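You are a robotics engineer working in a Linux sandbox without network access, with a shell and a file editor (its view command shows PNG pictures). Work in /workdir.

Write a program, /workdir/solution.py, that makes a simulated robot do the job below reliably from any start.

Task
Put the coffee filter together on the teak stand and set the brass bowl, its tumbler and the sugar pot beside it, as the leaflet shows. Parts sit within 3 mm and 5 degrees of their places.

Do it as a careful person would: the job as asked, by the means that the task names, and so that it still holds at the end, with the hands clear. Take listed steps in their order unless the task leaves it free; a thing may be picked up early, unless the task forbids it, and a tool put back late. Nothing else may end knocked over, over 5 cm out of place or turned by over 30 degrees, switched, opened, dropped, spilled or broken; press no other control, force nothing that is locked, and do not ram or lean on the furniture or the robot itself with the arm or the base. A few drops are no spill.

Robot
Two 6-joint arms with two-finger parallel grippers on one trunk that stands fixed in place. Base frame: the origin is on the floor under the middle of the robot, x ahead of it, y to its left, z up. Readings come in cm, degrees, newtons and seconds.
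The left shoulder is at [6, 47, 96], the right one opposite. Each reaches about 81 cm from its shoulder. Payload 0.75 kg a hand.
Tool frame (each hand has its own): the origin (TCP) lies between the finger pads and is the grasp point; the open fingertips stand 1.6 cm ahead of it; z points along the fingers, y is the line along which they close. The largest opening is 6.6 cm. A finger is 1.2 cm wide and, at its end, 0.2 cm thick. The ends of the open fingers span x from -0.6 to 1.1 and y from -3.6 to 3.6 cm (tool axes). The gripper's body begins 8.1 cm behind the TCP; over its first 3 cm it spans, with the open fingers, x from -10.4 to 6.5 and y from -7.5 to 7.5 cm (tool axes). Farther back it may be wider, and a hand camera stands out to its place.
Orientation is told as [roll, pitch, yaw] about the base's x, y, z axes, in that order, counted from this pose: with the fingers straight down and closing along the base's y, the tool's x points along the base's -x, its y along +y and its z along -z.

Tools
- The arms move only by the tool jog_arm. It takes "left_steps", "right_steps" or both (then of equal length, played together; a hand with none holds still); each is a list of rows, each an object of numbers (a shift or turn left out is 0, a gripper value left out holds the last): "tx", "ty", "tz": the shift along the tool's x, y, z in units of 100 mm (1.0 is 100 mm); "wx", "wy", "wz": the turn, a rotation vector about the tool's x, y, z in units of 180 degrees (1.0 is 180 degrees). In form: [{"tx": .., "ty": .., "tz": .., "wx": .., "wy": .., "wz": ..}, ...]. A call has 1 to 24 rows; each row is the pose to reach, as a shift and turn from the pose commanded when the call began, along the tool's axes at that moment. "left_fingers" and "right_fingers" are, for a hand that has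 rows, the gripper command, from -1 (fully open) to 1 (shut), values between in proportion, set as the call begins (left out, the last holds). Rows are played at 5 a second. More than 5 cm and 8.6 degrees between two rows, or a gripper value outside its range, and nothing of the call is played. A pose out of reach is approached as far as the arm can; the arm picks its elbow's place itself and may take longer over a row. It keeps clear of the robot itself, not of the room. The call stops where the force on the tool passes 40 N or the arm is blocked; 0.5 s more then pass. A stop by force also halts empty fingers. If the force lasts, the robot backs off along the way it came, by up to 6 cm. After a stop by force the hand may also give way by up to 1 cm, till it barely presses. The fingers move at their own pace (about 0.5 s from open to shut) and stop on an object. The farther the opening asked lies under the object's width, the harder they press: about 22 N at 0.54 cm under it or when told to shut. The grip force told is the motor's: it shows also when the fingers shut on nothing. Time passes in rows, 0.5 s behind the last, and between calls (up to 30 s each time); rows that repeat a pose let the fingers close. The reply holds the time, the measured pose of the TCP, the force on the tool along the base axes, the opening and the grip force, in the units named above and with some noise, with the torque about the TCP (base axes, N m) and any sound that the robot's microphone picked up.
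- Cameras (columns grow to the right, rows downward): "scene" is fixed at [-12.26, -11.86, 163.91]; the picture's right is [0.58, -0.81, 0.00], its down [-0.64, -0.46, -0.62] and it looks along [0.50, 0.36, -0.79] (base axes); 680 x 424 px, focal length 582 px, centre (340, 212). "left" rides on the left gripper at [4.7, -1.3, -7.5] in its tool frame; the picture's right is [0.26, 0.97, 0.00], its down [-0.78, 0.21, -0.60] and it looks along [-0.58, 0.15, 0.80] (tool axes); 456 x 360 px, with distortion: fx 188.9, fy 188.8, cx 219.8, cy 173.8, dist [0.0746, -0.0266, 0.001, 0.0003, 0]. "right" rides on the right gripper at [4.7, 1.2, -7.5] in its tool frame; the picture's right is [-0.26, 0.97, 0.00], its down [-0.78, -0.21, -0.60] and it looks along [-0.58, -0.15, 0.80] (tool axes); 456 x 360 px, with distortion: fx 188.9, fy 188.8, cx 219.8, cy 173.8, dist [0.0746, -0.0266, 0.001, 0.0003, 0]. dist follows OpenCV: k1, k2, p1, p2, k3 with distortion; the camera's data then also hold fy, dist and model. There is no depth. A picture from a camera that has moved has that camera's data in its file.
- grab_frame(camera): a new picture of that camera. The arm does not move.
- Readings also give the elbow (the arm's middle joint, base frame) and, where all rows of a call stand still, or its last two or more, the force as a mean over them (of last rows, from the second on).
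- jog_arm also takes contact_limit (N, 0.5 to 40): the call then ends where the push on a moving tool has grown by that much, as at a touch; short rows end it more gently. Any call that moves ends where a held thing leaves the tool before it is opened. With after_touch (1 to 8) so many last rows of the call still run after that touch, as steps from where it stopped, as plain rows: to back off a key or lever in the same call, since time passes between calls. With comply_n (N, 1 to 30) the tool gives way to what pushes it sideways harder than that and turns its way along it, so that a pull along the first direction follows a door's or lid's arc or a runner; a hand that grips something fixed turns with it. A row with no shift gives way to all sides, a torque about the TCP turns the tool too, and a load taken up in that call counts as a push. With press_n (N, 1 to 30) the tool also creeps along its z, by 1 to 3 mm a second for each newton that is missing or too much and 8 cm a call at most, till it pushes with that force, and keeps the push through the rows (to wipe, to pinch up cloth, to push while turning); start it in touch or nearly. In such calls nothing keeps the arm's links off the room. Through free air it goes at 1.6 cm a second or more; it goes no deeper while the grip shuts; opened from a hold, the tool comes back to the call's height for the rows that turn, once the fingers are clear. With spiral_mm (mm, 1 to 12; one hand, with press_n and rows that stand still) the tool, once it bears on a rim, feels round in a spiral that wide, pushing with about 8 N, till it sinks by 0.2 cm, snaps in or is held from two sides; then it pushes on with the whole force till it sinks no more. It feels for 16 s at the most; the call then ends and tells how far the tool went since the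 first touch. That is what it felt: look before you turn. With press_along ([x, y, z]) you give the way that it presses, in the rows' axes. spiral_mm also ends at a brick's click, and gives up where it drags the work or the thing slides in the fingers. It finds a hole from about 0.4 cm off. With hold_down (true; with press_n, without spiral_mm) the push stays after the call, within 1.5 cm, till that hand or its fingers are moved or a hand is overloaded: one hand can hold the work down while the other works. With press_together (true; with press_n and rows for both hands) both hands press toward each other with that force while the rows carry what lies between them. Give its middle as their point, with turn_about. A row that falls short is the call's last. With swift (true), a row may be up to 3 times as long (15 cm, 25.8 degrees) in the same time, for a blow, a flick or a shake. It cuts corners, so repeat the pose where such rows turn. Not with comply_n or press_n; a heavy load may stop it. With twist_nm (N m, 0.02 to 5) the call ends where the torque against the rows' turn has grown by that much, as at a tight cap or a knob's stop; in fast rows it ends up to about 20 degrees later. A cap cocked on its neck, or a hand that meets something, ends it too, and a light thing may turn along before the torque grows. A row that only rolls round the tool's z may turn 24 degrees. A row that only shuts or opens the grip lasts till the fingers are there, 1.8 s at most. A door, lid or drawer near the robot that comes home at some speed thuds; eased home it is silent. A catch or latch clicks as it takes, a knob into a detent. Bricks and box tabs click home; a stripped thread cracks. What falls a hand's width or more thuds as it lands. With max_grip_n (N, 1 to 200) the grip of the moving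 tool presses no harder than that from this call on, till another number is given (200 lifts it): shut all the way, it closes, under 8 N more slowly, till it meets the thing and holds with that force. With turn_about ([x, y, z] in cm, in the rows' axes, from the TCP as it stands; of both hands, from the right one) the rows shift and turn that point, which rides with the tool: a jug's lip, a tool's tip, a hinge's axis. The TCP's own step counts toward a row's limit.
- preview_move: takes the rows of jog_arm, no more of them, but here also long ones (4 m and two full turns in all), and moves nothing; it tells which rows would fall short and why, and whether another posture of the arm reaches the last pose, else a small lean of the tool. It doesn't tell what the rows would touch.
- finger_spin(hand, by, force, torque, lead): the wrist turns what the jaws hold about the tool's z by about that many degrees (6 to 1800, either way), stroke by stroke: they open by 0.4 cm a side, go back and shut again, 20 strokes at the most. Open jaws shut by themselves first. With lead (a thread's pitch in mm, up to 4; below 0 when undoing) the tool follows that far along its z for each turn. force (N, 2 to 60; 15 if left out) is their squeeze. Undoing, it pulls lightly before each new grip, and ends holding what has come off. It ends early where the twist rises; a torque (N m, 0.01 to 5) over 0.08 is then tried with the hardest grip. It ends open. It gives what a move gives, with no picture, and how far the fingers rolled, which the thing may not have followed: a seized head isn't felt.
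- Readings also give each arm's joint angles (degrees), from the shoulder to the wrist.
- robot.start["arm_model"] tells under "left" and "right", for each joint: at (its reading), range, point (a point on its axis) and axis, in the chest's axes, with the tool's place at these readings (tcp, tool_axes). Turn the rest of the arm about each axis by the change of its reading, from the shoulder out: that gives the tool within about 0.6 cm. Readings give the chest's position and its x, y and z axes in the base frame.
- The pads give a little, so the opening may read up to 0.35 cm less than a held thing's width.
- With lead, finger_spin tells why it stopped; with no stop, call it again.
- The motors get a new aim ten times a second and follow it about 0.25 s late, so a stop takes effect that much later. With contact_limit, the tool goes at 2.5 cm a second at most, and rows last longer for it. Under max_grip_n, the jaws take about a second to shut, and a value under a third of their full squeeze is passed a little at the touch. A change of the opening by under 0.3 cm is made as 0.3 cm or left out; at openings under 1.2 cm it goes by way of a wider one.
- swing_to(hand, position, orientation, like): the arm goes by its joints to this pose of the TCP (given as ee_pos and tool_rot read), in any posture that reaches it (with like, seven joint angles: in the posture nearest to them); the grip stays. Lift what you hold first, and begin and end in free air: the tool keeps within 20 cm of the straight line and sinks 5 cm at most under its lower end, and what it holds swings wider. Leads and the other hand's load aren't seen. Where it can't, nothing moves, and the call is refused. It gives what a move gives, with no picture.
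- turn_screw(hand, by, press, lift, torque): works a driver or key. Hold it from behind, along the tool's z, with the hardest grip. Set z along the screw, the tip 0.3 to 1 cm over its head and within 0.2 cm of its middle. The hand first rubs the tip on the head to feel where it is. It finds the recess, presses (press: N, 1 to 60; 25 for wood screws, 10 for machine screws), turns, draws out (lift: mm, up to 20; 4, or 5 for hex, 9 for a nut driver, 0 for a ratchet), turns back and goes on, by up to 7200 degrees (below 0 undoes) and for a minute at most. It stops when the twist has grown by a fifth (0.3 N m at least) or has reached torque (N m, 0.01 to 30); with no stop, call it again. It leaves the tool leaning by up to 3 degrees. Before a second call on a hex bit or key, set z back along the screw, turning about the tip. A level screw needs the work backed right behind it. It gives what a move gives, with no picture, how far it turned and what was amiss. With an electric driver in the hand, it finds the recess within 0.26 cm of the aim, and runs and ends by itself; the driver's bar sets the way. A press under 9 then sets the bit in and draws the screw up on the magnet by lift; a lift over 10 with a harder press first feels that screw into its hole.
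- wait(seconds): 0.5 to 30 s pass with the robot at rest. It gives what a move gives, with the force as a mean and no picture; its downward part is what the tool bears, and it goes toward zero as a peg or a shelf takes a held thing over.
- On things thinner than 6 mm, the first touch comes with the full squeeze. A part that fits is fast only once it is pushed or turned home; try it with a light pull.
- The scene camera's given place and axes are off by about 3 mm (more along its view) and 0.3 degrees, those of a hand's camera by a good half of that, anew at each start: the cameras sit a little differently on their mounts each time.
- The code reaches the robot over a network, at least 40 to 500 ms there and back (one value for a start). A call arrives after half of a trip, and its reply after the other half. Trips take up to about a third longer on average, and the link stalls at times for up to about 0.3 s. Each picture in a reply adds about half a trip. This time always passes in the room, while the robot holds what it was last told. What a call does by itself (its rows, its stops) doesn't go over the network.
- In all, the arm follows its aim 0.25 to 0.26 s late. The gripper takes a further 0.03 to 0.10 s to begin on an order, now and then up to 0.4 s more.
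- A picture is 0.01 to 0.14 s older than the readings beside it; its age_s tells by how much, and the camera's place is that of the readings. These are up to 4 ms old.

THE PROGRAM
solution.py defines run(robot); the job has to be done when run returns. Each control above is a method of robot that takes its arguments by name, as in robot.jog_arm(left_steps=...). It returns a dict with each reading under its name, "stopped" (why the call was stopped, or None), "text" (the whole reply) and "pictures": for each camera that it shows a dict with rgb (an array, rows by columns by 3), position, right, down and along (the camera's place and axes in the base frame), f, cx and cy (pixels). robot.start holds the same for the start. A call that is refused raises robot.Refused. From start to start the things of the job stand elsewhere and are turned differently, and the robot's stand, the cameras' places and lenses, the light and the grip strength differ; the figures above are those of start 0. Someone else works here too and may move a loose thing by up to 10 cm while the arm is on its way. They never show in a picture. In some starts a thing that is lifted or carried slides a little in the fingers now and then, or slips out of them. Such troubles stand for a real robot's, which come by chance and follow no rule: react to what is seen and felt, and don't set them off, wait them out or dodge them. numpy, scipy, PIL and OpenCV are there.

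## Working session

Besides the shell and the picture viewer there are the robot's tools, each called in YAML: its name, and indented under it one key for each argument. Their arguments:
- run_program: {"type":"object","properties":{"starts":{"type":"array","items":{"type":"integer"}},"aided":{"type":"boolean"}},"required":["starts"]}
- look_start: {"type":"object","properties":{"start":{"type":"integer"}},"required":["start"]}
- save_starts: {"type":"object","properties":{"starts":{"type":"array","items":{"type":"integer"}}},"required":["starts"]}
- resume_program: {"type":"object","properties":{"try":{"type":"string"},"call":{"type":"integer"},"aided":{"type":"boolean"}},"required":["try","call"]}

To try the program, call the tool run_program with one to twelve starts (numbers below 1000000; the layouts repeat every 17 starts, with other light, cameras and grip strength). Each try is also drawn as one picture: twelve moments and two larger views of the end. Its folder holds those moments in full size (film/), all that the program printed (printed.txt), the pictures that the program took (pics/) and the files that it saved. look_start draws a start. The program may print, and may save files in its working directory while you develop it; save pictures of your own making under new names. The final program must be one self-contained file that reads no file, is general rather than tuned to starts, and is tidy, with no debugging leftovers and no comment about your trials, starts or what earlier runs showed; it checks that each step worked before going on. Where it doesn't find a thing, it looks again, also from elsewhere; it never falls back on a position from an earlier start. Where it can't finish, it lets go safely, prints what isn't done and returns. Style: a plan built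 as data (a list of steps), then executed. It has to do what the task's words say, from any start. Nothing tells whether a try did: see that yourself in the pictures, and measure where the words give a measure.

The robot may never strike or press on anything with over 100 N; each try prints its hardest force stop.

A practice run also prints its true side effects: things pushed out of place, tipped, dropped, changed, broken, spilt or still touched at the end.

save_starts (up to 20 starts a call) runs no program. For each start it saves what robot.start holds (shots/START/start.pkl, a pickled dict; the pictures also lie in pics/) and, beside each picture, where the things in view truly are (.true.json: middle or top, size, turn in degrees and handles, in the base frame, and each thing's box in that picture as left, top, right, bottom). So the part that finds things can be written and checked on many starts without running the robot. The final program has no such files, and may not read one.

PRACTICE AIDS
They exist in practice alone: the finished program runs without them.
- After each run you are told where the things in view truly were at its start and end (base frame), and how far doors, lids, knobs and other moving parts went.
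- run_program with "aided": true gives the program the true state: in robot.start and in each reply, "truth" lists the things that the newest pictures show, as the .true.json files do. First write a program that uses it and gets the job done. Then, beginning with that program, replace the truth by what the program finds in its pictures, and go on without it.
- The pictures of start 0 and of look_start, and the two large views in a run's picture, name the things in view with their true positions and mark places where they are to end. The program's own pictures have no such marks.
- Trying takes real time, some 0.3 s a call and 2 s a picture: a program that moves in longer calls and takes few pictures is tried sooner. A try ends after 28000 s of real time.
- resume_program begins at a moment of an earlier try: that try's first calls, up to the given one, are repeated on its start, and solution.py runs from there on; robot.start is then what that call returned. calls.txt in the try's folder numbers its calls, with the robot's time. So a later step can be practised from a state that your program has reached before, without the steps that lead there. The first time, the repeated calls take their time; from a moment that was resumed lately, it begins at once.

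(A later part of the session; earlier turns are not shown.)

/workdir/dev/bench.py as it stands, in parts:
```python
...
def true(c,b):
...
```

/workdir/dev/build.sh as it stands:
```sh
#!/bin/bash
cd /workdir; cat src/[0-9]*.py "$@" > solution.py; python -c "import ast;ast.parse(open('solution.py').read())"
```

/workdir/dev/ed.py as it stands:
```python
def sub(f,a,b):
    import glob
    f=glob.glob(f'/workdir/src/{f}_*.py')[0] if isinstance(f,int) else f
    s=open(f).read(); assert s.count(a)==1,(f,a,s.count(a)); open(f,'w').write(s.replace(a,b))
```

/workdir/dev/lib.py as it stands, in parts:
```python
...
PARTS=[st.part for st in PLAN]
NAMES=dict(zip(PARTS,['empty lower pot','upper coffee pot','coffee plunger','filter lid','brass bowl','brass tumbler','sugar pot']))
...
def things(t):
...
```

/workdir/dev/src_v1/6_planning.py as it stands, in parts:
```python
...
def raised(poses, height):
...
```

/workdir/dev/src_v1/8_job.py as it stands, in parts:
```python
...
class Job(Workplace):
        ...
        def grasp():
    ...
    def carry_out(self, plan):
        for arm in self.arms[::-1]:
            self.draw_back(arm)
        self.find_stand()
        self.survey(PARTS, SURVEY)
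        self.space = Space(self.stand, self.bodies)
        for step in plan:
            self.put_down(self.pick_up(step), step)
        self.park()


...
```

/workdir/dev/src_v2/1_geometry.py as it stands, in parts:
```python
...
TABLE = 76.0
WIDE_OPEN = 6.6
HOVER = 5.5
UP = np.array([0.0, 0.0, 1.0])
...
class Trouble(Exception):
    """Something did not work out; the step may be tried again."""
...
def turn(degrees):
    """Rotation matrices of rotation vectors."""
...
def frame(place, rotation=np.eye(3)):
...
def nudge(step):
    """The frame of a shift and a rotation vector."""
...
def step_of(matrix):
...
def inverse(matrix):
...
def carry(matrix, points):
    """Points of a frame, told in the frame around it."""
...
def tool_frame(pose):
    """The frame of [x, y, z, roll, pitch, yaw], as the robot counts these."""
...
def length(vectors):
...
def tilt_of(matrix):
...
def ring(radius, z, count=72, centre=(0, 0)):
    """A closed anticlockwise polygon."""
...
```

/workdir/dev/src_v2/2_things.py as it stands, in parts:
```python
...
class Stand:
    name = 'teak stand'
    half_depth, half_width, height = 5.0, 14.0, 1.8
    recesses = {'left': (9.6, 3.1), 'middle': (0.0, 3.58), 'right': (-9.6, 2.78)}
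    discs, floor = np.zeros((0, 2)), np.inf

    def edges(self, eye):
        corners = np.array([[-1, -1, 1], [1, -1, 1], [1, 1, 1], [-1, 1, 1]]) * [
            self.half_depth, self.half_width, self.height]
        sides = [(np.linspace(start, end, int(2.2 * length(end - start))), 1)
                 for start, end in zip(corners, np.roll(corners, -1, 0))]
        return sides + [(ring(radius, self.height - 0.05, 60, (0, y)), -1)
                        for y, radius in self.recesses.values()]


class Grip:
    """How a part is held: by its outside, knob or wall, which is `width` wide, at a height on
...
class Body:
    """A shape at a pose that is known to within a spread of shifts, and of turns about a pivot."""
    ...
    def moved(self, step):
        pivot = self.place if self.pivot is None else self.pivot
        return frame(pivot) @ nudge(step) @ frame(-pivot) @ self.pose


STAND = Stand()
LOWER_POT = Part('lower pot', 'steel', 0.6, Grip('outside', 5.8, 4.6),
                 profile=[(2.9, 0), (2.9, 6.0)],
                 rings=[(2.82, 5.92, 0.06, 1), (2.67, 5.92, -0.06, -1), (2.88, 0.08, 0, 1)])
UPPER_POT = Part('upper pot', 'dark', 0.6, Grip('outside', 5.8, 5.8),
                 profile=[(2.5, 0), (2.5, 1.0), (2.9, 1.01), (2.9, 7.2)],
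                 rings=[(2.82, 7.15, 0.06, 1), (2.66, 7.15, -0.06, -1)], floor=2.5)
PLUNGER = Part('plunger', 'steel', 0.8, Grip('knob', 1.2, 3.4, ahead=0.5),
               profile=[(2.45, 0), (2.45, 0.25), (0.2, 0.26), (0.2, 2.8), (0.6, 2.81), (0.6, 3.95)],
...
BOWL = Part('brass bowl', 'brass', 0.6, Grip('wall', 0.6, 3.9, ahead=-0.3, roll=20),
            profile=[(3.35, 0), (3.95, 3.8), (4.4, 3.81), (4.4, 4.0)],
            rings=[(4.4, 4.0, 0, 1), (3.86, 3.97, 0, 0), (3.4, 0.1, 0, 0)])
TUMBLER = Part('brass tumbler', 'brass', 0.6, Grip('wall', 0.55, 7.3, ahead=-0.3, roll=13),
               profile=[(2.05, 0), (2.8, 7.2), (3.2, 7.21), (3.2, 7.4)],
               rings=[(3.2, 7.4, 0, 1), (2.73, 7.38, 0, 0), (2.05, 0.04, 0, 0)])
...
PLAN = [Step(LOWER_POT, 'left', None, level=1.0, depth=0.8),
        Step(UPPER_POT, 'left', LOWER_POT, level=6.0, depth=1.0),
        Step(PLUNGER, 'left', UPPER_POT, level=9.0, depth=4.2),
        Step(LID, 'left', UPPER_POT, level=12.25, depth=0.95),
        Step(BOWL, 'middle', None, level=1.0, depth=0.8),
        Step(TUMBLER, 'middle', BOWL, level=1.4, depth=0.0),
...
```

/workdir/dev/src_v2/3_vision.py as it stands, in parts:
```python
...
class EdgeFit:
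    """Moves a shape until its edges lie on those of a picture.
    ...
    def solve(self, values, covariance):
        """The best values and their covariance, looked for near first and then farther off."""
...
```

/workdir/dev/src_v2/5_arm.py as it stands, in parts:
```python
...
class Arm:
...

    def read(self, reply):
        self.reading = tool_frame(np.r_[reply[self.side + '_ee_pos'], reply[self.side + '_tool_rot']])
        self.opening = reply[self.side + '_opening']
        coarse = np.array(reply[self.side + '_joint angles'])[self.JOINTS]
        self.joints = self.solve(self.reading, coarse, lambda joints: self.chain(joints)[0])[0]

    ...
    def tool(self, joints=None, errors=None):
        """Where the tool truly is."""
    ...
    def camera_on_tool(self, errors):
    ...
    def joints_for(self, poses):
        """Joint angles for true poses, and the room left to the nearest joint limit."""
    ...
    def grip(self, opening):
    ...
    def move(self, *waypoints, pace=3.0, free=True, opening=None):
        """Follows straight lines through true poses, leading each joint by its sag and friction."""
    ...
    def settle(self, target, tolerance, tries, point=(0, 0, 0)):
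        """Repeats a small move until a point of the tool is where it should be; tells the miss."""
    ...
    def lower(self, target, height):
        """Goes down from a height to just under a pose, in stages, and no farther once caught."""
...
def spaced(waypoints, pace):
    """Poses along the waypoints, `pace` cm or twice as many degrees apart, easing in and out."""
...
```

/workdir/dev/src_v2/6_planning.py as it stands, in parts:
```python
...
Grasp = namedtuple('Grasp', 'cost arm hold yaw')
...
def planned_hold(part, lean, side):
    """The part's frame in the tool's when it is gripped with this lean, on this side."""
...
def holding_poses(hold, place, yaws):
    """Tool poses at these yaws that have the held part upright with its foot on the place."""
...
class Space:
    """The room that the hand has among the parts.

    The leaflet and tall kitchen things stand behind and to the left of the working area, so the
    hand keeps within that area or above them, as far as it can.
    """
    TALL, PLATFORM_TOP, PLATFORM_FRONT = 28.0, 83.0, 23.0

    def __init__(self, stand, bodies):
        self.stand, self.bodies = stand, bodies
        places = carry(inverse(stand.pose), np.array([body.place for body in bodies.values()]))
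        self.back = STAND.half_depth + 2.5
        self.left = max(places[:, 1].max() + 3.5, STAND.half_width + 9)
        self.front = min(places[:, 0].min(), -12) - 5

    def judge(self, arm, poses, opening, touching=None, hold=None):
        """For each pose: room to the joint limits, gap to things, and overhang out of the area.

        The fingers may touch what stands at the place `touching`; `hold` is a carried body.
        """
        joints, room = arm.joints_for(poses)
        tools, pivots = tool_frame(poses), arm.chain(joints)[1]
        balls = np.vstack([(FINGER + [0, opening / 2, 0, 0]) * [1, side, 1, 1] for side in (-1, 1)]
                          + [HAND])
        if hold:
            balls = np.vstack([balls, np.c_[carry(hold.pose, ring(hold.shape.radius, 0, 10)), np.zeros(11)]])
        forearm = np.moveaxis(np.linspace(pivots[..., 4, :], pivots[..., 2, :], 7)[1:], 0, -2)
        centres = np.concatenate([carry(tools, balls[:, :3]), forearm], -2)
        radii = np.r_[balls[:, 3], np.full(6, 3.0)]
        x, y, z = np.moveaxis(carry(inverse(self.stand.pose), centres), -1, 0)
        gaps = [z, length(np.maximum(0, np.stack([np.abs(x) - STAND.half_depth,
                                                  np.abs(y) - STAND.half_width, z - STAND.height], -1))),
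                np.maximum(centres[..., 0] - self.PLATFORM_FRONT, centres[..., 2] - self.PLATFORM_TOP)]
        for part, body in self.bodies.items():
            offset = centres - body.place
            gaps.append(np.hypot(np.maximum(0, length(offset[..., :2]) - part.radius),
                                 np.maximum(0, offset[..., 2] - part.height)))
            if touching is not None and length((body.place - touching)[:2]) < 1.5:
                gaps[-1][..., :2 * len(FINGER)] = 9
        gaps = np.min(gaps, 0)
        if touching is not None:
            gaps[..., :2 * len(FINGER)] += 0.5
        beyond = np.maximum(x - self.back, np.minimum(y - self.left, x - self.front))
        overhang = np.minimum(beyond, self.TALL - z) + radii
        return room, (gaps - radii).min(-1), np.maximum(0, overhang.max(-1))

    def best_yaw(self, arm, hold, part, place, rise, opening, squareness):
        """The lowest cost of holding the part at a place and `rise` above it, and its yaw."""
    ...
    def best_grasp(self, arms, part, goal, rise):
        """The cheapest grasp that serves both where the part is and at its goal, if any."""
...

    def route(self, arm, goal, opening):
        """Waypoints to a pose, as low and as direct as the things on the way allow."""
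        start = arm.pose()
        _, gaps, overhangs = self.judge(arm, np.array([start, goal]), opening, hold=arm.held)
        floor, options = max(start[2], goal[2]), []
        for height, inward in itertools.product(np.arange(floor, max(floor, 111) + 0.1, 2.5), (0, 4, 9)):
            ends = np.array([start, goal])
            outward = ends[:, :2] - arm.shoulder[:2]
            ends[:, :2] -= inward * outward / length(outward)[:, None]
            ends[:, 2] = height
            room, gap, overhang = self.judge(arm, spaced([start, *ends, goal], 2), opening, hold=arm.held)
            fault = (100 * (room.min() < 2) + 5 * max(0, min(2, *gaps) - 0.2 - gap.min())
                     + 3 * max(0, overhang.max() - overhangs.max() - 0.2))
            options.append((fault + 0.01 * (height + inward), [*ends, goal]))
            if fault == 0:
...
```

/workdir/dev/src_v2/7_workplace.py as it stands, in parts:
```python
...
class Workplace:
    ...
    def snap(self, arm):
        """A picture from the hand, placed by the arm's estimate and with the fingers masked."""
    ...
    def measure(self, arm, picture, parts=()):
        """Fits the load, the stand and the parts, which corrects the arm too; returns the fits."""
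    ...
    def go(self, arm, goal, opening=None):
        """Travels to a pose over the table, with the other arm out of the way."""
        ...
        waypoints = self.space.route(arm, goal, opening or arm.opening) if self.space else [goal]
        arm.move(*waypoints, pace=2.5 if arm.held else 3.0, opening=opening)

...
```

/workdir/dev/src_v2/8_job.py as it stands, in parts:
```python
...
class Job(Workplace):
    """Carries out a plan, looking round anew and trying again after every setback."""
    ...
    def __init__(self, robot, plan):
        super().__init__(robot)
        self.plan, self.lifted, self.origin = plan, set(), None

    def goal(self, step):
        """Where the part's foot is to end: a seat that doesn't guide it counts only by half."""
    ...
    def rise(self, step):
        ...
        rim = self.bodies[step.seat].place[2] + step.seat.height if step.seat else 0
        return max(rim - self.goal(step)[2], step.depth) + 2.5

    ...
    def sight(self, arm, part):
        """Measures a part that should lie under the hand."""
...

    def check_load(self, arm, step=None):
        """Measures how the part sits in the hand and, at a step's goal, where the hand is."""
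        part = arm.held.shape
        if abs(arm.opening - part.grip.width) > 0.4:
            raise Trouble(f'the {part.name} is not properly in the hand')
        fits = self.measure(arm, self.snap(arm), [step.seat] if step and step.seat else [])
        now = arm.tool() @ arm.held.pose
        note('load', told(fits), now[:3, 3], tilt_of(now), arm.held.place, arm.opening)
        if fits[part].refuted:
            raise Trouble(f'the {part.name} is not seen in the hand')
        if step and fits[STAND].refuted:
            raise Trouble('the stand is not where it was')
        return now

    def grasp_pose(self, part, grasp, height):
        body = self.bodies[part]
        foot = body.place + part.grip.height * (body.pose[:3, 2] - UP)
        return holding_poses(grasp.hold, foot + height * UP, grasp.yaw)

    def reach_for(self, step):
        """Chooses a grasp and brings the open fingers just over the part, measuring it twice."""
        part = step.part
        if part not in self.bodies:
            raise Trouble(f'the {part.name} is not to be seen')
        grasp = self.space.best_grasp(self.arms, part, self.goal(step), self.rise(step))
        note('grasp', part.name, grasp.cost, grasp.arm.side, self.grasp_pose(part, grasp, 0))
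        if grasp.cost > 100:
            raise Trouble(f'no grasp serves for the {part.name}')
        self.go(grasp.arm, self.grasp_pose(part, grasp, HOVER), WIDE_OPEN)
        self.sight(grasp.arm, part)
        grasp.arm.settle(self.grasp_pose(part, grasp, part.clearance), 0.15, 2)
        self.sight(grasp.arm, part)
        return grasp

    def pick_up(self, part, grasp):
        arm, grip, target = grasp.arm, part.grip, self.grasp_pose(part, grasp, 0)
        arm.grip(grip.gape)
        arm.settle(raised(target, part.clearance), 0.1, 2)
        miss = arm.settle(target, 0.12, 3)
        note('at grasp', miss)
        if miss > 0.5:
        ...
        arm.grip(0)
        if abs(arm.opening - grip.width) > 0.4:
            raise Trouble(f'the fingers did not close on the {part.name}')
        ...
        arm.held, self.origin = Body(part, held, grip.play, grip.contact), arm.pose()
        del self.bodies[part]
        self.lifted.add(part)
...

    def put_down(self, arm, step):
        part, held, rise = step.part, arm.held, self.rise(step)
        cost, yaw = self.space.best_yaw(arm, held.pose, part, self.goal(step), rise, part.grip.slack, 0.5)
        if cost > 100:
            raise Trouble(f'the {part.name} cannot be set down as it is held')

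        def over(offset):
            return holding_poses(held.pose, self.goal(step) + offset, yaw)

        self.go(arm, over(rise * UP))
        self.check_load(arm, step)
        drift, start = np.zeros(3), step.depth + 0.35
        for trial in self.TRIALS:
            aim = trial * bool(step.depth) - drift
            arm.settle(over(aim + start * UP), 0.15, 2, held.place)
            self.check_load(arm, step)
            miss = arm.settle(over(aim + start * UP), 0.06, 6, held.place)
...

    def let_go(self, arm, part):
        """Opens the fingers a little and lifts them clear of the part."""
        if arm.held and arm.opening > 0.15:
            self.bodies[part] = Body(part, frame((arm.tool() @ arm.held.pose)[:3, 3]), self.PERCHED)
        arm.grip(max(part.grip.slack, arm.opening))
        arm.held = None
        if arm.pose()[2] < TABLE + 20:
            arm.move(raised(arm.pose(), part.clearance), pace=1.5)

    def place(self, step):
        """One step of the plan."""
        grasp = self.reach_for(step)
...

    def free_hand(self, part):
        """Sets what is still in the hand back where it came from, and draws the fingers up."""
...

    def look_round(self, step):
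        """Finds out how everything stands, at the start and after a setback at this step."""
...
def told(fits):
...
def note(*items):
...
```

```bash
cd /workdir/dev; python - <<'E'
from ed import sub
sub(1,"HOVER = 5.5\n","HOVER = 5.5\nFINGERTIP = 1.6\n")
sub(1,'''def length(vectors):
    return np.linalg.norm(vectors, axis=-1)
''','''def length(vectors):
    return np.linalg.norm(vectors, axis=-1)


def unit(vectors):
    return vectors / (length(vectors)[..., None] + 1e-12)
''')
sub(2,'''    """How a part is held: by its outside, knob or wall, which is `width` wide, at a height on
    the part and so far ahead of the TCP.  Fingers rolled by `roll` touch a wall under its lip too.
    """''','''    """How a part is held: by its outside, knob or wall, which is `width` wide, at a height on
    the part and so far ahead of the TCP.  Fingers rolled by `roll` touch a wall under its lip too.
    """''')
sub(2,'''        self.gape, self.slack = np.minimum(width + np.array([2.0, 1.0]) + roll / 15, WIDE_OPEN)
''','''        self.gape, self.slack = np.minimum(width + np.array([2 + roll / 11, 1.2]), WIDE_OPEN)

    def fits(self, opening):
        return -min(0.4, self.width / 2) < opening - self.width < 0.4

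    def slides(self, hold, down):
        """The frames that a part may pass through on its way out of the fingers.

        A pinched wall swings round as its lip nears the fingertips, until it hangs by the lip.
        """
        down = unit(down * [1, 0, 1])
        if self.kind != 'wall':
            return frame(np.outer(np.arange(0.7, 3.6, 0.7), down)) @ hold
        depth = FINGERTIP - self.contact[2]
        left = np.r_[np.arange(depth - 0.7, 1, -0.7), 0.8, 0.45, 0.25, 0.12, 0.02]
        swing = np.degrees(np.arctan(0.45 / left) - np.arctan(0.45 / depth))
        axis = np.cross([0, np.sign(hold[1, 3]), 0], down)
        return (frame(self.contact + np.outer(depth - left, down), turn(np.outer(swing, axis)))
                @ frame(-self.contact) @ hold)
''')
sub(2,'''        profile = np.array(profile, float)
        self.radius, self.height = profile.max(0)
        self.clearance = self.height - grip.height - grip.contact[2] + 2.4
        self.discs = np.vstack([np.linspace(a, b, 2 + int(b[1] - a[1]))
                                for a, b in zip(profile, profile[1:])])
''','''        self.profile = profile = np.array(profile, float)
        self.radius, self.height = profile.max(0)
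        self.hull = np.vstack([ring(radius, z, 8) for radius, z in profile])
        self.discs = np.vstack([np.linspace(a, b, 2 + int(b[1] - a[1]))
                                for a, b in zip(profile, profile[1:])])

    @property
    def clearance(self):
        """How far the hand must rise from its grip to be clear of the part."""
        return self.height - self.grip.height - self.grip.contact[2] + FINGERTIP + 0.8

    def tipped(self, tilt, axis):
        """The part's frame when it is tilted about a level axis and just touches the level 0."""
        cos, sin = np.cos(np.radians(tilt)), np.sin(np.radians(tilt))
        return frame(UP * (self.profile @ [sin, -cos]).max(), turn(tilt * np.asarray(axis)))
''')
sub(2,"bead * outward / length(outward)[:, None], sign","bead * unit(outward), sign")
sub(2,"Grip('wall', 0.6, 3.9, ahead=-0.3, roll=20)","Grip('wall', 0.5, 3.9, ahead=-0.95, roll=13)")
sub(2,"Grip('wall', 0.55, 7.3, ahead=-0.3, roll=13)","Grip('wall', 0.45, 7.3, ahead=-2.5, roll=6)")
sub(3,"normals = along[:, ::-1] * [1, -1] / (length(along)[:, None] + 1e-12)","normals = unit(along[:, ::-1] * [1, -1])")
sub(5,"axes / length(axes)[:, None]","unit(axes)")
sub(6,"axes[:, 1] * [1, 1, 0] / length(axes[:2, 1])","unit(axes[:, 1] * [1, 1, 0])")
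sub(7,"22 * outward / length(outward)","22 * unit(outward)")
E
sed -n 1,200p ../src/6_planning.py | grep -n "" | sed -n 40,50p
```

```text
40:    def __init__(self, stand, bodies):
41:        self.stand, self.bodies = stand, bodies
42:        places = carry(inverse(stand.pose), np.array([body.place for body in bodies.values()]))
43:        self.back = STAND.half_depth + 2.5
44:        self.left = max(places[:, 1].max() + 3.5, STAND.half_width + 9)
45:        self.front = min(places[:, 0].min(), -12) - 5
46:
47:    def judge(self, arm, poses, opening, touching=None, hold=None):
48:        """For each pose: room to the joint limits, gap to things, and overhang out of the area.
49:
50:        The fingers may touch what stands at the place `touching`; `hold` is a carried body.
```

```bash
cd /workdir/dev; python - <<'E'
from ed import sub
sub(2,'''        return frame(pivot) @ nudge(step) @ frame(-pivot) @ self.pose

''','''        return frame(pivot) @ nudge(step) @ frame(-pivot) @ self.pose


class Load(Body):
    """A part in the hand, in the tool's frame; `match` tells how well it showed there at first."""

    def __init__(self, shape, hold):
        super().__init__(shape, hold, shape.grip.play, shape.grip.contact)
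        self.grasped, self.match = hold, 1.0

''')
sub(6,'''    TALL, PLATFORM_TOP, PLATFORM_FRONT = 28.0, 83.0, 23.0

    def __init__(self, stand, bodies):
        self.stand, self.bodies = stand, bodies
        places = carry(inverse(stand.pose), np.array([body.place for body in bodies.values()]))
''','''    TALL, PLATFORM_TOP, PLATFORM_FRONT = 28.0, 83.0, 23.0

    def __init__(self, stand, bodies):
        self.stand, self.bodies = stand, bodies
        self.spots = np.array([[*body.place[:2], TABLE] for body in bodies.values()])
        places = carry(inverse(stand.pose), self.spots)
''')
sub(6,'''        The fingers may touch what stands at the place `touching`; `hold` is a carried body.
''','''        The fingers may touch what stands at the place `touching`.  A `load` is given extra room
        below, as it may slide.
''')
sub(6,"touching=None, hold=None):","touching=None, load=None):")
sub(6,'''        if hold:
            balls = np.vstack([balls, np.c_[carry(hold.pose, ring(hold.shape.radius, 0, 10)), np.zeros(11)]])
        forearm = np.moveaxis(np.linspace(pivots[..., 4, :], pivots[..., 2, :], 7)[1:], 0, -2)
        centres = np.concatenate([carry(tools, balls[:, :3]), forearm], -2)
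        radii = np.r_[balls[:, 3], np.full(6, 3.0)]
        x, y, z = np.moveaxis(carry(inverse(self.stand.pose), centres), -1, 0)
        gaps = [z, length(np.maximum(0, np.stack([np.abs(x) - STAND.half_depth,
                                                  np.abs(y) - STAND.half_width, z - STAND.height], -1))),
                np.maximum(centres[..., 0] - self.PLATFORM_FRONT, centres[..., 2] - self.PLATFORM_TOP)]
        for part, body in self.bodies.items():
            offset = centres - body.place
            gaps.append(np.hypot(np.maximum(0, length(offset[..., :2]) - part.radius),
                                 np.maximum(0, offset[..., 2] - part.height)))
''','''        forearm = np.moveaxis(np.linspace(pivots[..., 4, :], pivots[..., 2, :], 7)[1:], 0, -2)
        hull = carry(load.pose, load.shape.hull) if load else np.zeros((0, 3))
        centres = np.concatenate([carry(tools, balls[:, :3]), forearm,
                                  carry(tools, hull) - (HEADROOM - 2) * UP], -2)
        radii = np.r_[balls[:, 3], np.full(6, 3.0), np.zeros(len(hull))]
        local = carry(inverse(self.stand.pose), centres)
        x, y, z = np.moveaxis(local, -1, 0)
        gaps = [z, length(np.maximum(0, np.abs(local) - STAND.corner)),
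                (centres[..., ::2] - [self.PLATFORM_FRONT, self.PLATFORM_TOP]).max(-1)]
        for body in self.bodies.values():
            offset = centres - body.place
            gaps.append(np.hypot(np.maximum(0, length(offset[..., :2]) - body.shape.radius),
                                 np.maximum(0, offset[..., 2] - body.shape.height)))
''')
sub(1,"HOVER = 5.5\n","HOVER = 5.5\nHEADROOM = 3.5\n")
sub(2,'''    half_depth, half_width, height = 5.0, 14.0, 1.8
''','''    corner = half_depth, half_width, height = 5.0, 14.0, 1.8
''')
sub(2,'''        corners = np.array([[-1, -1, 1], [1, -1, 1], [1, 1, 1], [-1, 1, 1]]) * [
            self.half_depth, self.half_width, self.height]
''','''        corners = np.array([[-1, -1, 1], [1, -1, 1], [1, 1, 1], [-1, 1, 1]]) * self.corner
''')
s=open('/workdir/src/6_planning.py').read()
s=s[:s.index("    def route(self")]+'''    def free_spots(self, part):
        """Places, at and beside those where parts first stood, that have room for this one."""
        spots = (self.spots[:, None] + np.vstack([np.zeros(3), ring(2.5, 0, 4)[:-1]])).reshape(-1, 3)
        beyond = np.abs(carry(inverse(self.stand.pose), spots)) - STAND.corner
        gaps = [length(np.maximum(0, beyond)), spots[:, 0] - self.PLATFORM_FRONT]
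        gaps += [length((spots - body.place)[:, :2]) - body.shape.radius
                 for body in self.bodies.values()]
        gaps = np.min(gaps, 0) - part.radius
        return spots[gaps >= min(2, gaps.max())]

    def best_spot(self, arm, part, hold):
        """The lowest cost of standing a held part on a free spot, and the pose for that.

        The part may be left leaning, but better so little that it falls upright by itself.
        """
        fingers, options = inverse(hold)[:3, 2], []
        steep = np.degrees(np.arctan(part.profile[0, 0] / part.height))
        for tilt in range(0, 181 - int(tilt_of(hold)) + 10, 10):
            if options and min(options, key=lambda option: option[0])[0] < (tilt / steep) ** 2 + 1:
                break
            level = hold @ inverse(part.tipped(tilt, unit(np.cross(UP, fingers))))
            for spot in self.free_spots(part):
                cost, yaw = self.best_yaw(arm, level, part, spot, HEADROOM, part.grip.slack, 0)
                cost += (tilt / steep) ** 2 + 0.02 * length(spot - arm.pose()[:3])
                options.append((cost, holding_poses(level, spot, yaw)))
        return min(options, key=lambda option: option[0])

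    def route(self, arm, goal, opening):
        """Waypoints to a pose, as low and as direct as the things on the way allow."""
        ends = np.array([arm.pose(), goal])
        _, gaps, overhangs = self.judge(arm, ends, opening, load=arm.held)
        floor, options = ends[:, 2].max(), []
        for height in np.arange(floor, max(floor, 111) + 0.1, 1.5):
            for inward in (0, 4, 9):
                tops = ends.copy()
                tops[:, :2] -= inward * unit(ends[:, :2] - arm.shoulder[:2])
                tops[:, 2] = height
                poses = spaced([ends[0], *tops, goal], 2)
                room, gap, overhang = self.judge(arm, poses, opening, load=arm.held)
                needed = (gaps + 0.4 * length(poses[:, None, :2] - ends[:, :2])).min(1).clip(max=2)
                fault = (100 * (room.min() < 2) + 5 * max(0, (needed - gap).max() - 0.2)
                         + 3 * max(0, overhang.max() - overhangs.max() - 0.2))
                if fault == 0:
                    return [*tops, goal]
                options.append((fault + 0.01 * (height + inward), [*tops, goal]))
        return min(options, key=lambda option: option[0])[1]


'''
open('/workdir/src/6_planning.py','w').write(s)
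sub(7,'''        arm.move(*waypoints, pace=2.5 if arm.held else 3.0, opening=opening)''','''        arm.move(*waypoints, opening=opening)''')
sub(7,"        self.space = Space(self.stand, self.bodies)\n","        self.space = self.space or Space(self.stand, self.bodies)\n")
sub(5,'''    def read(self, reply):''','''    @property
    def loaded(self):
        return self.held is not None and self.opening > 0.06

    def read(self, reply):''')
E
cat > /tmp/job.py <<'E'
import re
s=open('/workdir/src/8_job.py').read()
def sub(a,b):
    global s
    assert s.count(a)==1,a; s=s.replace(a,b)
def cut(a,b,new):
    global s
    s=s[:s.index(a)]+new+s[s.index(b):]
sub("self.plan, self.lifted, self.origin = plan, set(), None","self.plan, self.lifted = plan, set()")
sub("step.depth) + 2.5","step.depth) + HEADROOM")
cut("    def check_load(","    def grasp_pose(",'''    def check_load(self, arm, step=None):
        """Measures how the part sits in the hand and, at a step's goal, where the hand is."""
        part = arm.held.shape
        if not part.grip.fits(arm.opening):
            raise Trouble(f'the {part.name} is not properly in the hand')
        fits = self.measure(arm, self.snap(arm), [step.seat] if step and step.seat else [])
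        now = arm.tool() @ arm.held.pose
        note('load', told(fits), now[:3, 3], tilt_of(now), arm.held.place, arm.opening)
        if fits[part].refuted:
            raise Trouble(f'the {part.name} is not seen in the hand')
        if step and fits[STAND].refuted:
            raise Trouble('the stand is not where it was')
        arm.held.match = min(arm.held.match, fits[part].match)
        return now

    def has_slid(self, arm):
        """Looks whether the load has slid in the fingers, and if so follows it."""
        load, grip, eye = arm.held, arm.held.shape.grip, inverse(arm.camera_on_tool(arm.errors))
        slides, before = grip.slides(load.grasped, -arm.tool()[2, :3]), load.pose
        if not arm.loaded:
            raise Trouble(f'the {load.shape.name} has slipped out')
        if arm.opening < grip.width / 2:
            load.pose = slides[-1]
        else:
            picture, best = self.snap(arm), 0.4
            for pose in (before, *slides):
                body = Load(load.shape, pose)
                fit = EdgeFit(picture, load.shape, lambda steps: eye @ body.moved(steps), held=body)
                step, _ = fit.solve(np.zeros(6), np.diag(body.spread) ** 2)
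                note('   slide?', fit.match, fit.count, body.moved(step)[:3, 3], tilt_of(arm.tool() @ body.moved(step)))
                if fit.match > best:
                    best, load.pose = fit.match + 0.03, body.moved(step)
                if pose is before and fit.match > 0.85 * load.match:
                    break
        return length(np.subtract(*carry(np.array([before, load.pose]), load.shape.hull))).max() > 0.7

    def bring(self, arm, choose):
        """Carries the load to the pose that `choose` tells, and chooses anew if it slides.

        What is pinched by its wall could swing down and drag, so it is looked at every few cm.
        """
        pace, rows = (1.5, 3) if arm.held.shape.grip.kind == 'wall' else (2.5, 23)
        for _ in range(4):
            way = spaced([arm.pose(), *self.space.route(arm, choose(), arm.opening)], pace)
            for leg in np.array_split(way, np.ceil(len(way) / rows)):
                arm.move(*leg)
                if self.has_slid(arm):
                    note('SLID')
                    break
            else:
                return
        raise Trouble(f'the {arm.held.shape.name} keeps sliding')

''')
cut("        if abs(arm.opening - grip.width) > 0.4:","        del self.bodies[part]",'''        if not grip.fits(arm.opening):
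            raise Trouble(f'the fingers did not close on the {part.name}')
        hold = inverse(arm.tool()) @ tool_frame(target) @ grasp.hold
        hold[1, 3] = grasp.hold[1, 3]
        arm.held = Load(part, hold)
''')
cut("    def put_down(","        self.check_load(arm, step)\n        drift",'''    def put_down(self, arm, step):
        part, held, rise, yaw = step.part, arm.held, self.rise(step), 0

        def over(offset):
            return holding_poses(held.pose, self.goal(step) + offset, yaw)

        def approach():
            nonlocal yaw
            cost, yaw = self.space.best_yaw(arm, held.pose, part, self.goal(step), rise,
                                            part.grip.slack, 0.5)
            if cost > 100 or tilt_of(arm.tool() @ held.pose) > 15:
                raise Trouble(f'the {part.name} cannot be seated as it is held')
            return over(rise * UP)

        self.bring(arm, approach)
''')
cut("    def let_go(","    def place(",'''    def let_go(self, arm, part):
        """Opens the fingers a little and draws them back, clear of the part."""
        if arm.loaded:
            self.bodies[part] = Body(part, frame((arm.tool() @ arm.held.pose)[:3, 3]), self.PERCHED)
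        arm.grip(max(part.grip.slack, arm.opening))
        arm.held = None
        if arm.pose()[2] < TABLE + 20:
            back = -arm.tool()[:3, 2]
            arm.move(arm.pose() + np.r_[back, 0, 0, 0] * part.clearance / max(back[2], 0.6), pace=1.5)

''')
cut("    def free_hand(","    def look_round(",'''    def set_aside(self, arm):
        """Lowers the load onto a free spot, as upright as its hold allows."""
        load, pose = arm.held, None

        def approach():
            nonlocal pose
            cost, pose = self.space.best_spot(arm, load.shape, load.pose)
            note('aside', cost, pose, tilt_of(tool_frame(pose) @ load.pose))
            return raised(pose, HEADROOM)

        self.has_slid(arm)
        self.bring(arm, approach)
        arm.lower(pose, HEADROOM)

    def free_hand(self, part):
        """Sets aside what is still in the hand, and draws the fingers back."""
        arm = self.working
        if arm:
            for _ in range(2):
                with suppress(Trouble):
                    if arm.loaded:
                        self.set_aside(arm)
                    break
            self.let_go(arm, part)

''')
open('/workdir/src/8_job.py','w').write(s)
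E
python /tmp/job.py; ./build.sh dev/logger.py; ls ../shots | head -30; ls ../shots/3 ../shots/3/pics
```

```text
0
1
10
11
12
13
14
15
16
2
3
4
5
6
7
8
9
../shots/3:
pics
start.pkl

../shots/3/pics:
000_left.json
000_left.png
000_left.true.json
000_right.json
000_right.png
000_right.true.json
000_scene.json
000_scene.png
000_scene.true.json
```

```bash
cd /workdir/dev; export OMP_NUM_THREADS=1 OPENBLAS_NUM_THREADS=1; cat > off.py <<'E'
from lib import *
import time
class Fake:
    class Refused(Exception): pass
    def __init__(s,k): s.start=pickle.load(open(f'/workdir/shots/{k}/start.pkl','rb'))
def layout(k):
    job=Job(Fake(k),PLAN); T={}
    for c in ('left','right','scene'): T.update(things(json.load(open(f'/workdir/shots/{k}/pics/000_{c}.true.json'))))
    S=np.array(T['teak coffee stand']['centre']); S[2]=TABLE
    nominal=dict(zip(PARTS,[(-1,19.5),(-13,18.5),(-13,9.5),(-13,0),(-.5,-20.5),(-13,-9),(-13,-19)]))
    job.stand=Body(STAND,frame(S),job.CREEP)
    for p,n in NAMES.items(): job.bodies[p]=Body(p,frame(np.r_[T[n]['centre'][:2] if n in T else S[:2]+nominal[p],TABLE]),job.STANDING)
    job.space=Space(job.stand,job.bodies); return job
def seat(job,step):
    job.bodies[step.part]=Body(step.part,frame(job.goal(step)),job.SEATED); job.seated.add(step.part)
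E
cat > p1.py <<'E'
from off import *
for k in map(int,sys.argv[1:]):
    job=layout(k); out=[]
    for step in PLAN:
        p=step.part; g=job.space.best_grasp(job.arms,p,job.goal(step),job.rise(step)); arm=g.arm
        pose=job.grasp_pose(p,g,2); arm.joints=arm.joints_for(pose)[0]; arm.held=Load(p,g.hold); del job.bodies[p]
        c,yaw=job.space.best_yaw(arm,g.hold,p,job.goal(step),job.rise(step),p.grip.slack,.5)
        goal=holding_poses(g.hold,job.goal(step)+job.rise(step)*UP,yaw); t=time.time(); w=job.space.route(arm,goal,p.grip.width)
        room,gap,ov=job.space.judge(arm,spaced(w[:2],2),p.grip.width,load=arm.held)
        foot=(tool_frame(w[0])@g.hold)[2,3]-TABLE
        out.append(f'{g.cost:4.1f}{arm.side[0]}{pose[4]:4.0f} h{foot:4.1f} g{gap.min():.1f}'); arm.held=None; seat(job,step)
    print(f'{k:2}','|'.join(out))
E
(python p1.py 0 1 2 3 4 5 6 7 8 > /tmp/a.txt &  python p1.py 9 10 11 12 13 14 15 16 > /tmp/b.txt; wait); cat /tmp/a.txt /tmp/b.txt
```

```text
 0  2.1l -30 h 5.3 g2.0| 0.6l -15 h10.5 g2.0| 0.5l -15 h16.7 g2.0| 0.5l -15 h16.7 g2.0| 1.8l -20 h 5.3 g2.0| 0.3l   0 h 8.5 g2.0| 0.8l -15 h 5.3 g2.0
 1  2.0l -30 h 5.3 g2.0| 1.3l -25 h10.5 g2.0| 0.5l -15 h16.7 g2.0| 0.4l -15 h16.7 g2.0| 1.9l -25 h 5.3 g2.0| 0.3l   0 h 8.5 g2.0| 0.8l -15 h 5.3 g2.0
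 2  2.8l -35 h 5.3 g2.0| 1.1l -25 h10.5 g2.0| 0.5l -15 h16.7 g2.0| 0.4l -15 h16.7 g2.0| 1.7l -20 h 5.3 g2.0| 0.3l   0 h 8.5 g2.0| 0.8l -15 h 5.3 g2.0
 3  1.9l -30 h 5.3 g2.0| 1.1l -25 h10.5 g2.0| 0.5l -15 h16.7 g2.0| 0.4l -15 h16.7 g2.0| 1.7l -20 h 5.3 g2.0| 0.3l   0 h 8.5 g2.0| 0.8l -15 h 5.3 g2.0
 4  1.6l -30 h 5.3 g2.0| 1.9l -30 h10.5 g2.0| 0.4l -15 h16.7 g2.0| 0.4l -15 h16.7 g2.0| 1.2r -10 h 5.3 g2.0| 0.4r -10 h 8.5 g2.0| 0.8r -15 h 5.3 g2.0
 5  1.6l -30 h 5.3 g2.0| 1.2l -25 h10.5 g2.0| 0.5l -15 h16.7 g2.0| 0.4l -15 h16.7 g2.0| 1.7l -20 h 5.3 g2.0| 0.3l   0 h 8.5 g2.0| 0.8l -15 h 5.3 g2.0
 6  1.3l -25 h 5.3 g2.0| 1.1l -25 h10.5 g2.0| 0.4l -15 h16.7 g2.0| 0.4l -15 h16.7 g2.0| 1.2r -10 h 5.3 g2.0| 0.4r -10 h 8.5 g2.0| 0.8r -15 h 5.3 g2.0
 7  2.3l -30 h 5.3 g2.0| 1.0l -20 h10.5 g2.0| 0.4l -15 h16.7 g2.0| 0.4l -15 h16.7 g2.0| 1.2r -10 h 5.3 g2.0| 0.4r  -5 h 8.5 g2.0| 0.8r -15 h 5.3 g2.0
 8  2.1l -35 h 5.3 g2.0| 1.2l -25 h10.5 g2.0| 0.5l -15 h16.7 g2.0| 0.4l -15 h16.7 g2.0| 2.4l -15 h 5.3 g2.0| 0.3l  -5 h 8.5 g2.0| 0.9l -15 h 5.3 g2.0
 9  1.4l -25 h 5.3 g2.0| 1.9l -30 h15.0 g6.5| 0.4l -15 h16.7 g2.0| 0.4l -15 h16.7 g2.0| 2.2l -25 h 5.3 g2.0| 0.3l  -5 h 8.5 g2.0| 1.2l -20 h 5.3 g2.0
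10  2.1l -30 h 5.3 g2.0| 0.7l -20 h10.5 g2.0| 0.5l -15 h16.7 g2.0| 0.4l -15 h16.7 g2.0| 1.7l -20 h 5.3 g2.0| 0.3l   0 h 8.5 g2.0| 0.8l -15 h 5.3 g2.0
11  2.0l -30 h 5.3 g2.0| 1.3l -25 h10.5 g2.0| 0.5l -15 h16.7 g2.0| 0.4l -15 h16.7 g2.0| 2.2r -25 h 5.3 g2.0| 2.6r -35 h 8.5 g2.0| 1.0r -20 h 5.3 g2.0
12  1.6l -30 h 5.3 g2.0| 0.6l -15 h10.5 g2.0| 0.5l -15 h16.7 g2.0| 0.4l -15 h16.7 g2.0| 1.7l -20 h 5.3 g2.0| 0.3l   0 h 8.5 g2.0| 0.8l -15 h 5.3 g2.0
13  2.2l -30 h 5.3 g2.0| 0.7l -20 h10.5 g2.0| 0.5l -15 h16.7 g2.0| 0.4l -15 h16.7 g2.0| 1.7l -15 h 5.3 g2.0| 0.3l   0 h 8.5 g2.0| 0.9l -15 h 5.3 g2.0
14  1.6l -30 h 5.3 g2.0| 1.6l -30 h10.5 g2.0| 0.4l -15 h16.7 g2.0| 0.4l -15 h16.7 g2.0| 1.2r -10 h 5.3 g2.0| 0.4r  -5 h 8.5 g2.0| 0.8r -15 h 5.3 g2.0
15  2.0l -30 h 5.3 g2.0| 1.5l -30 h10.5 g2.0| 0.4l -15 h16.7 g2.0| 0.4l -15 h16.7 g2.0| 1.2r -10 h 5.3 g2.0| 0.4r -10 h 8.5 g2.0| 0.8r -15 h 5.3 g2.0
16  2.6l -30 h 5.3 g2.0| 1.1l -25 h10.5 g2.0| 0.5l -15 h16.7 g2.0| 0.4l -15 h16.7 g2.0| 2.1r -25 h 5.3 g2.0| 2.6r -35 h 8.5 g2.0| 1.0r -20 h 5.3 g2.0
```

```bash
cd /workdir/dev; export OMP_NUM_THREADS=1 OPENBLAS_NUM_THREADS=1; cat > p2.py <<'E'
from off import *
for k in (11,16,2,9):
    job=layout(k)
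    for step in PLAN:
        p=step.part
        if p.grip.kind=='wall' and (k>10 or p is BOWL):
            for arm in job.arms:
              for side in (-1,1):
                out=[]
                for lean in range(0,-40,-5):
                    hold=planned_hold(p,lean,side)
                    a,y1=job.space.best_yaw(arm,hold,p,job.bodies[p].place,HOVER,p.grip.gape,.1)
                    b,y2=job.space.best_yaw(arm,hold,p,job.goal(step),job.rise(step),p.grip.slack,.5)
                    out.append(f'{min(a,99):4.1f}+{min(b,99):4.1f}@{y2:4.0f}')
                if '99.0+' not in out[2]: print(k,p.name[6:9],arm.side[0],f'{side:2}',*out)
        seat(job,step)
E
python p2.py
```

```text
11 bow r -1  0.1+99.0@ -25  0.0+99.0@ -25  0.0+99.0@ -15  0.0+99.0@ -15  0.0+99.0@  -5  0.0+ 1.1@   5  0.0+ 0.8@  15  0.0+ 0.7@  25
11 bow r  1  0.1+99.0@  95  0.2+99.0@  95  0.1+99.0@  95  0.1+99.0@  85  0.1+99.0@  85  0.2+ 3.6@  75  1.2+ 3.4@  65  1.2+ 2.7@  55
11 tum r -1  0.0+99.0@ -35  0.0+99.0@ -35  0.0+99.0@ -25  0.0+99.0@ -15  0.0+99.0@  -5  0.0+99.0@   5  0.0+99.0@   5  0.0+ 0.7@  15
11 tum r  1  0.1+99.0@ 105  0.0+99.0@ 105  0.0+99.0@  45  0.0+99.0@  45  0.0+99.0@  35  0.0+99.0@  35  0.0+99.0@  35  0.0+ 1.7@  65
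16 bow r -1  0.1+99.0@ -25  0.1+99.0@ -25  0.0+99.0@ -15  0.0+99.0@ -15  0.0+99.0@  -5  0.0+ 1.0@  -5  0.0+ 0.6@   5  0.0+ 0.3@   5
16 bow r  1  0.1+99.0@  95  0.2+99.0@  95  0.1+99.0@  95  0.1+99.0@  85  0.2+99.0@  85  0.4+ 2.8@  75  0.4+ 2.1@  65  0.4+ 1.6@  65
16 tum r -1  0.0+99.0@ -35  0.0+99.0@ -35  0.0+99.0@ -25  0.0+99.0@ -15  0.0+99.0@  -5  0.0+99.0@   5  0.0+99.0@   5  0.0+ 0.7@  15
16 tum r  1  0.0+99.0@ 105  0.0+99.0@ 105  0.0+99.0@  45  0.0+99.0@  45  0.0+99.0@  35  0.0+99.0@  35  0.0+99.0@  35  0.0+ 1.7@  65
2 bow l -1  1.2+ 1.3@ -34  1.1+ 1.1@ -24  0.8+ 1.1@ -24  0.6+ 0.9@ -14  0.4+ 0.7@  -4  0.3+ 0.5@  -4  0.2+ 0.3@  -4  0.2+ 0.2@  -4
2 bow l  1  0.4+ 4.9@  86  0.3+ 4.0@  86  0.2+ 2.8@  86  0.1+ 2.6@  86  0.0+ 2.2@  76  0.0+ 1.9@  76  0.0+ 1.4@  66  0.0+ 1.0@  56
2 bow r -1  0.0+99.0@ -25  0.0+99.0@ -25  0.0+99.0@ -15  0.0+99.0@ -15  0.0+99.0@  -5  0.0+99.0@  -5  0.0+99.0@  -5  0.0+99.0@  -5
2 bow r  1  0.3+99.0@  95  0.2+99.0@  95  0.2+99.0@  85  0.1+99.0@  85  0.1+99.0@  75  0.1+99.0@  75  0.1+99.0@  65  0.2+99.0@  55
9 bow r -1  0.1+99.0@ -34  0.1+99.0@ -24  0.0+99.0@ -24  0.0+99.0@ -14  0.0+99.0@  -4  0.0+99.0@   6  0.0+ 1.2@   6  0.0+ 0.7@  16
9 bow r  1  0.1+99.0@  96  0.1+99.0@  96  0.0+99.0@  86  0.0+99.0@  86  0.0+99.0@  76  0.0+99.0@  76  0.0+99.0@  86  0.0+ 2.5@  76
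```

```bash
cd /workdir/dev; python - <<'E'
from ed import sub
sub(6,'''    across = unit(axes[:, 1] * [1, 1, 0])
    contact = grip.height * UP + side * (part.radius - grip.width / 2) * across
    return inverse(frame(contact - axes @ grip.contact, axes))
''','''    across = unit(axes[:, 1] * [1, 1, 0])
    contact = grip.height * UP + side * (part.radius - grip.width / 2) * across
    if side:
        contact[0] -= 0.4 * grip.depth * axes[0, 2]
    return inverse(frame(contact - axes @ grip.contact, axes))
''')
sub(2,'''        self.contact, self.play = np.array([0.28, 0, ahead]), self.PLAY[kind]
''','''        self.contact, self.depth = np.array([0.28, 0, ahead]), FINGERTIP - ahead
        self.play = self.PLAY[kind]
''')
sub(2,'''        depth = FINGERTIP - self.contact[2]
        left = np.r_[np.arange(depth - 0.7, 1, -0.7), 0.8, 0.45, 0.25, 0.12, 0.02]
        swing = np.degrees(np.arctan(0.45 / left) - np.arctan(0.45 / depth))
        axis = np.cross([0, np.sign(hold[1, 3]), 0], down)
        return (frame(self.contact + np.outer(depth - left, down), turn(np.outer(swing, axis)))
                @ frame(-self.contact) @ hold)
''','''        left = np.r_[np.arange(self.depth - 0.7, 1, -0.7), 0.8, 0.45, 0.25, 0.12, 0.02]
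        swing = np.degrees(np.arctan(0.45 / left) - np.arctan(0.45 / self.depth))
        swing = turn(np.outer(swing, np.cross([0, np.sign(hold[1, 3]), 0], down)))
        lips = self.contact + np.outer(self.depth - left, down)
        return frame(lips, swing) @ frame(-self.contact) @ hold
''')
sub(2,"self.grip.height - self.grip.contact[2] + FINGERTIP + 0.8","self.grip.height + self.grip.depth + 0.8")
E
cat > x2.py <<'E'

def _truth(log,name):
    for n,k,r in reversed(log.calls):
        for t in r.get('truth') or []:
            if t['name']==name: return t
def _run(robot):
    job=Job(robot,PLAN); job.look_round(PLAN[0])
    T=(TUMBLER,'brass tumbler',.45,7.3); B=(BOWL,'brass bowl',.5,3.9)
    for part,name,width,height,ahead,roll,lean in [(*T,-2.5,6,0),(*T,-2.5,6,-15),(*T,-2.5,6,-25),(*T,-2.5,6,-35),(*T,-1.7,7,-35),(*B,-.95,13,0),(*B,-.95,13,-15),(*B,-.95,13,-30)]:
        part.grip=grip=Grip('wall',width,height,ahead=ahead,roll=roll)
        arm=job.arms[1]; hold=planned_hold(part,lean,-1)
        cost,yaw=job.space.best_yaw(arm,hold,part,job.bodies[part].place,HOVER,grip.gape,.1); grasp=Grasp(cost,arm,hold,yaw)
        try:
            job.go(arm,job.grasp_pose(part,grasp,HOVER+2),WIDE_OPEN); job.sight(arm,part)
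            arm.settle(job.grasp_pose(part,grasp,part.clearance),.15,2); job.sight(arm,part)
            t0=_truth(robot,name); job.pick_up(part,grasp); t=_truth(robot,name)
            print(name,ahead,roll,lean,'open',arm.opening,t0['centre'],t['centre'],'tilt',t['tilt'],'hold change',step_of(inverse(hold)@arm.held.pose).round(2),arm.held.match.round(2),len(robot.calls))
            arm.lower(raised(arm.pose(),-(arm.tool()@arm.held.pose)[2,3]+TABLE),2); t0=_truth(robot,name); job.let_go(arm,part); job.sight(arm,part); print('   ',t0['centre'],_truth(robot,name)['centre'])
        except Trouble as e:
            print('trouble',e,arm.opening); job.let_go(arm,part)
E
./build.sh dev/logger.py dev/x2.py
```

```text
(no output)
```

run_program:
  starts: [16]
  aided: true

```text
start 16: the program ran to its end; ended at 247 s after 126 calls; force stops 0; side effects: none; picture: runs/018_start16/film.png
truly, at the start (base frame, cm): empty lower pot middle [53.7, 22.5, 79.0], turned -85.0 degrees; upper coffee pot middle [44.0, 20.8, 79.6], turned -90.0 degrees; coffee plunger middle [45.4, 12.7, 78.0], turned -86.0 degrees; filter lid middle [40.2, 3.2, 77.3], turned -172.0 degrees; brass bowl middle [55.9, -17.8, 78.0], turned -89.0 degrees; brass tumbler middle [42.1, -10.1, 79.7], turned -103.0 degrees; sugar pot middle [42.2, -18.9, 78.1], turned 73.0 degrees; cucumber round middle [45.8, -29.3, 77.5], turned 52.0 degrees; teak coffee stand middle [55.5, 2.3, 76.9], turned -90.0 degrees; tomato ketchup bottle flip lid middle [67.5, 5.0, 96.0], turned to -0.0 degrees (shut 0.0, open 150.0); cucumber round middle [45.8, -36.8, 77.5], turned 115.0 degrees; dial middle [66.0, 18.0, 80.8], turned to 0.0 degrees (shut 0.0, open 355.0); tomato round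 middle [53.2, -33.0, 77.6], turned 134.0 degrees; tomato ketchup bottle middle [67.5, 5.0, 85.8], turned 82.0 degrees; leaflet middle [49.4, 48.5, 89.3], turned -90.0 degrees; kitchen timer middle [66.0, 18.0, 77.7], turned 90.0 degrees
truly, at the end (base frame, cm): empty lower pot middle [53.7, 22.5, 79.0], turned -85.0 degrees; upper coffee pot middle [44.0, 20.8, 79.6], turned -90.0 degrees; coffee plunger middle [45.4, 12.7, 78.0], turned -86.0 degrees; filter lid middle [40.2, 3.2, 77.3], turned -172.0 degrees; brass bowl middle [55.5, -18.7, 78.0], turned -87.0 degrees; brass tumbler middle [41.2, -13.3, 79.7], turned -131.0 degrees; sugar pot middle [42.2, -18.9, 78.1], turned 73.0 degrees; cucumber round middle [45.8, -29.3, 77.5], turned 52.0 degrees; tomato round middle [53.2, -33.0, 77.6], turned 134.0 degrees; small steel dip bowl middle [66.2, -15.0, 77.8], turned 90.0 degrees; cucumber round middle [45.8, -36.8, 77.5], turned 115.0 degrees; tomato round middle [53.2, -40.5, 77.6], turned 6.0 degrees; pale wooden board middle [49.5, -40.5, 76.6], turned -90.0 degrees; cucumber round middle [45.8, -44.2, 77.5], turned -11.0 degrees; steel bowl of green chutney middle [67.2, -40.0, 78.2], turned 90.0 degrees; teak coffee stand middle [55.5, 2.3, 76.9], turned -90.0 degrees
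truly, parts that move: tomato ketchup bottle flip lid turns from 0 (shut) to 150 (open) degrees: -0 at the start, -0 to -0 on the way, -0 at the end; dial turns from 0 (shut) to 355 (open) degrees: 0 at the start, 0 to 0 on the way, 0 at the end
brass tumbler -2.5 6 0 open 0.4 [42.1, -10.1, 79.7] [42.0, -10.6, 81.4] tilt 2 hold change [-0.02 -0.27 -0.02  1.86  1.55  0.27] 0.53 31
    [42.0, -10.6, 79.8] [42.0, -10.5, 79.7]
brass tumbler -2.5 6 -15 open 0.53 [42.0, -10.5, 79.7] [42.0, -11.0, 81.5] tilt 2 hold change [ 0.12 -0.17 -0.09  2.14 -0.78 -1.66] 0.49 47
    [42.1, -11.1, 79.8] [42.2, -11.1, 79.7]
trouble the brass tumbler is not seen in the hand 0.78
trouble the brass tumbler is not where it was 6.6
trouble the brass tumbler is not where it was 6.6
brass bowl -0.95 13 0 open 0.5 [55.9, -17.8, 78.0] [55.6, -18.3, 79.4] tilt 1 hold change [ 0.1  -0.33 -0.23 -1.04 -0.02 -0.52] 0.53 84
    [55.6, -18.3, 78.1] [55.6, -18.3, 78.0]
brass bowl -0.95 13 -15 open 0.53 [55.6, -18.3, 78.0] [55.4, -18.7, 79.7] tilt 2 hold change [-0.05 -0.36 -0.05 -0.81 -0.49 -0.69] 0.55 103
    [55.5, -18.6, 78.1] [55.5, -18.6, 78.0]
brass bowl -0.95 13 -30 open 0.62 [55.5, -18.6, 78.0] [55.3, -18.8, 79.9] tilt 3 hold change [-0.05 -0.47 -0.27 -3.18 -1.54 -0.95] 0.6 121
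    [55.5, -18.8, 78.2] [55.5, -18.7, 78.0]
```

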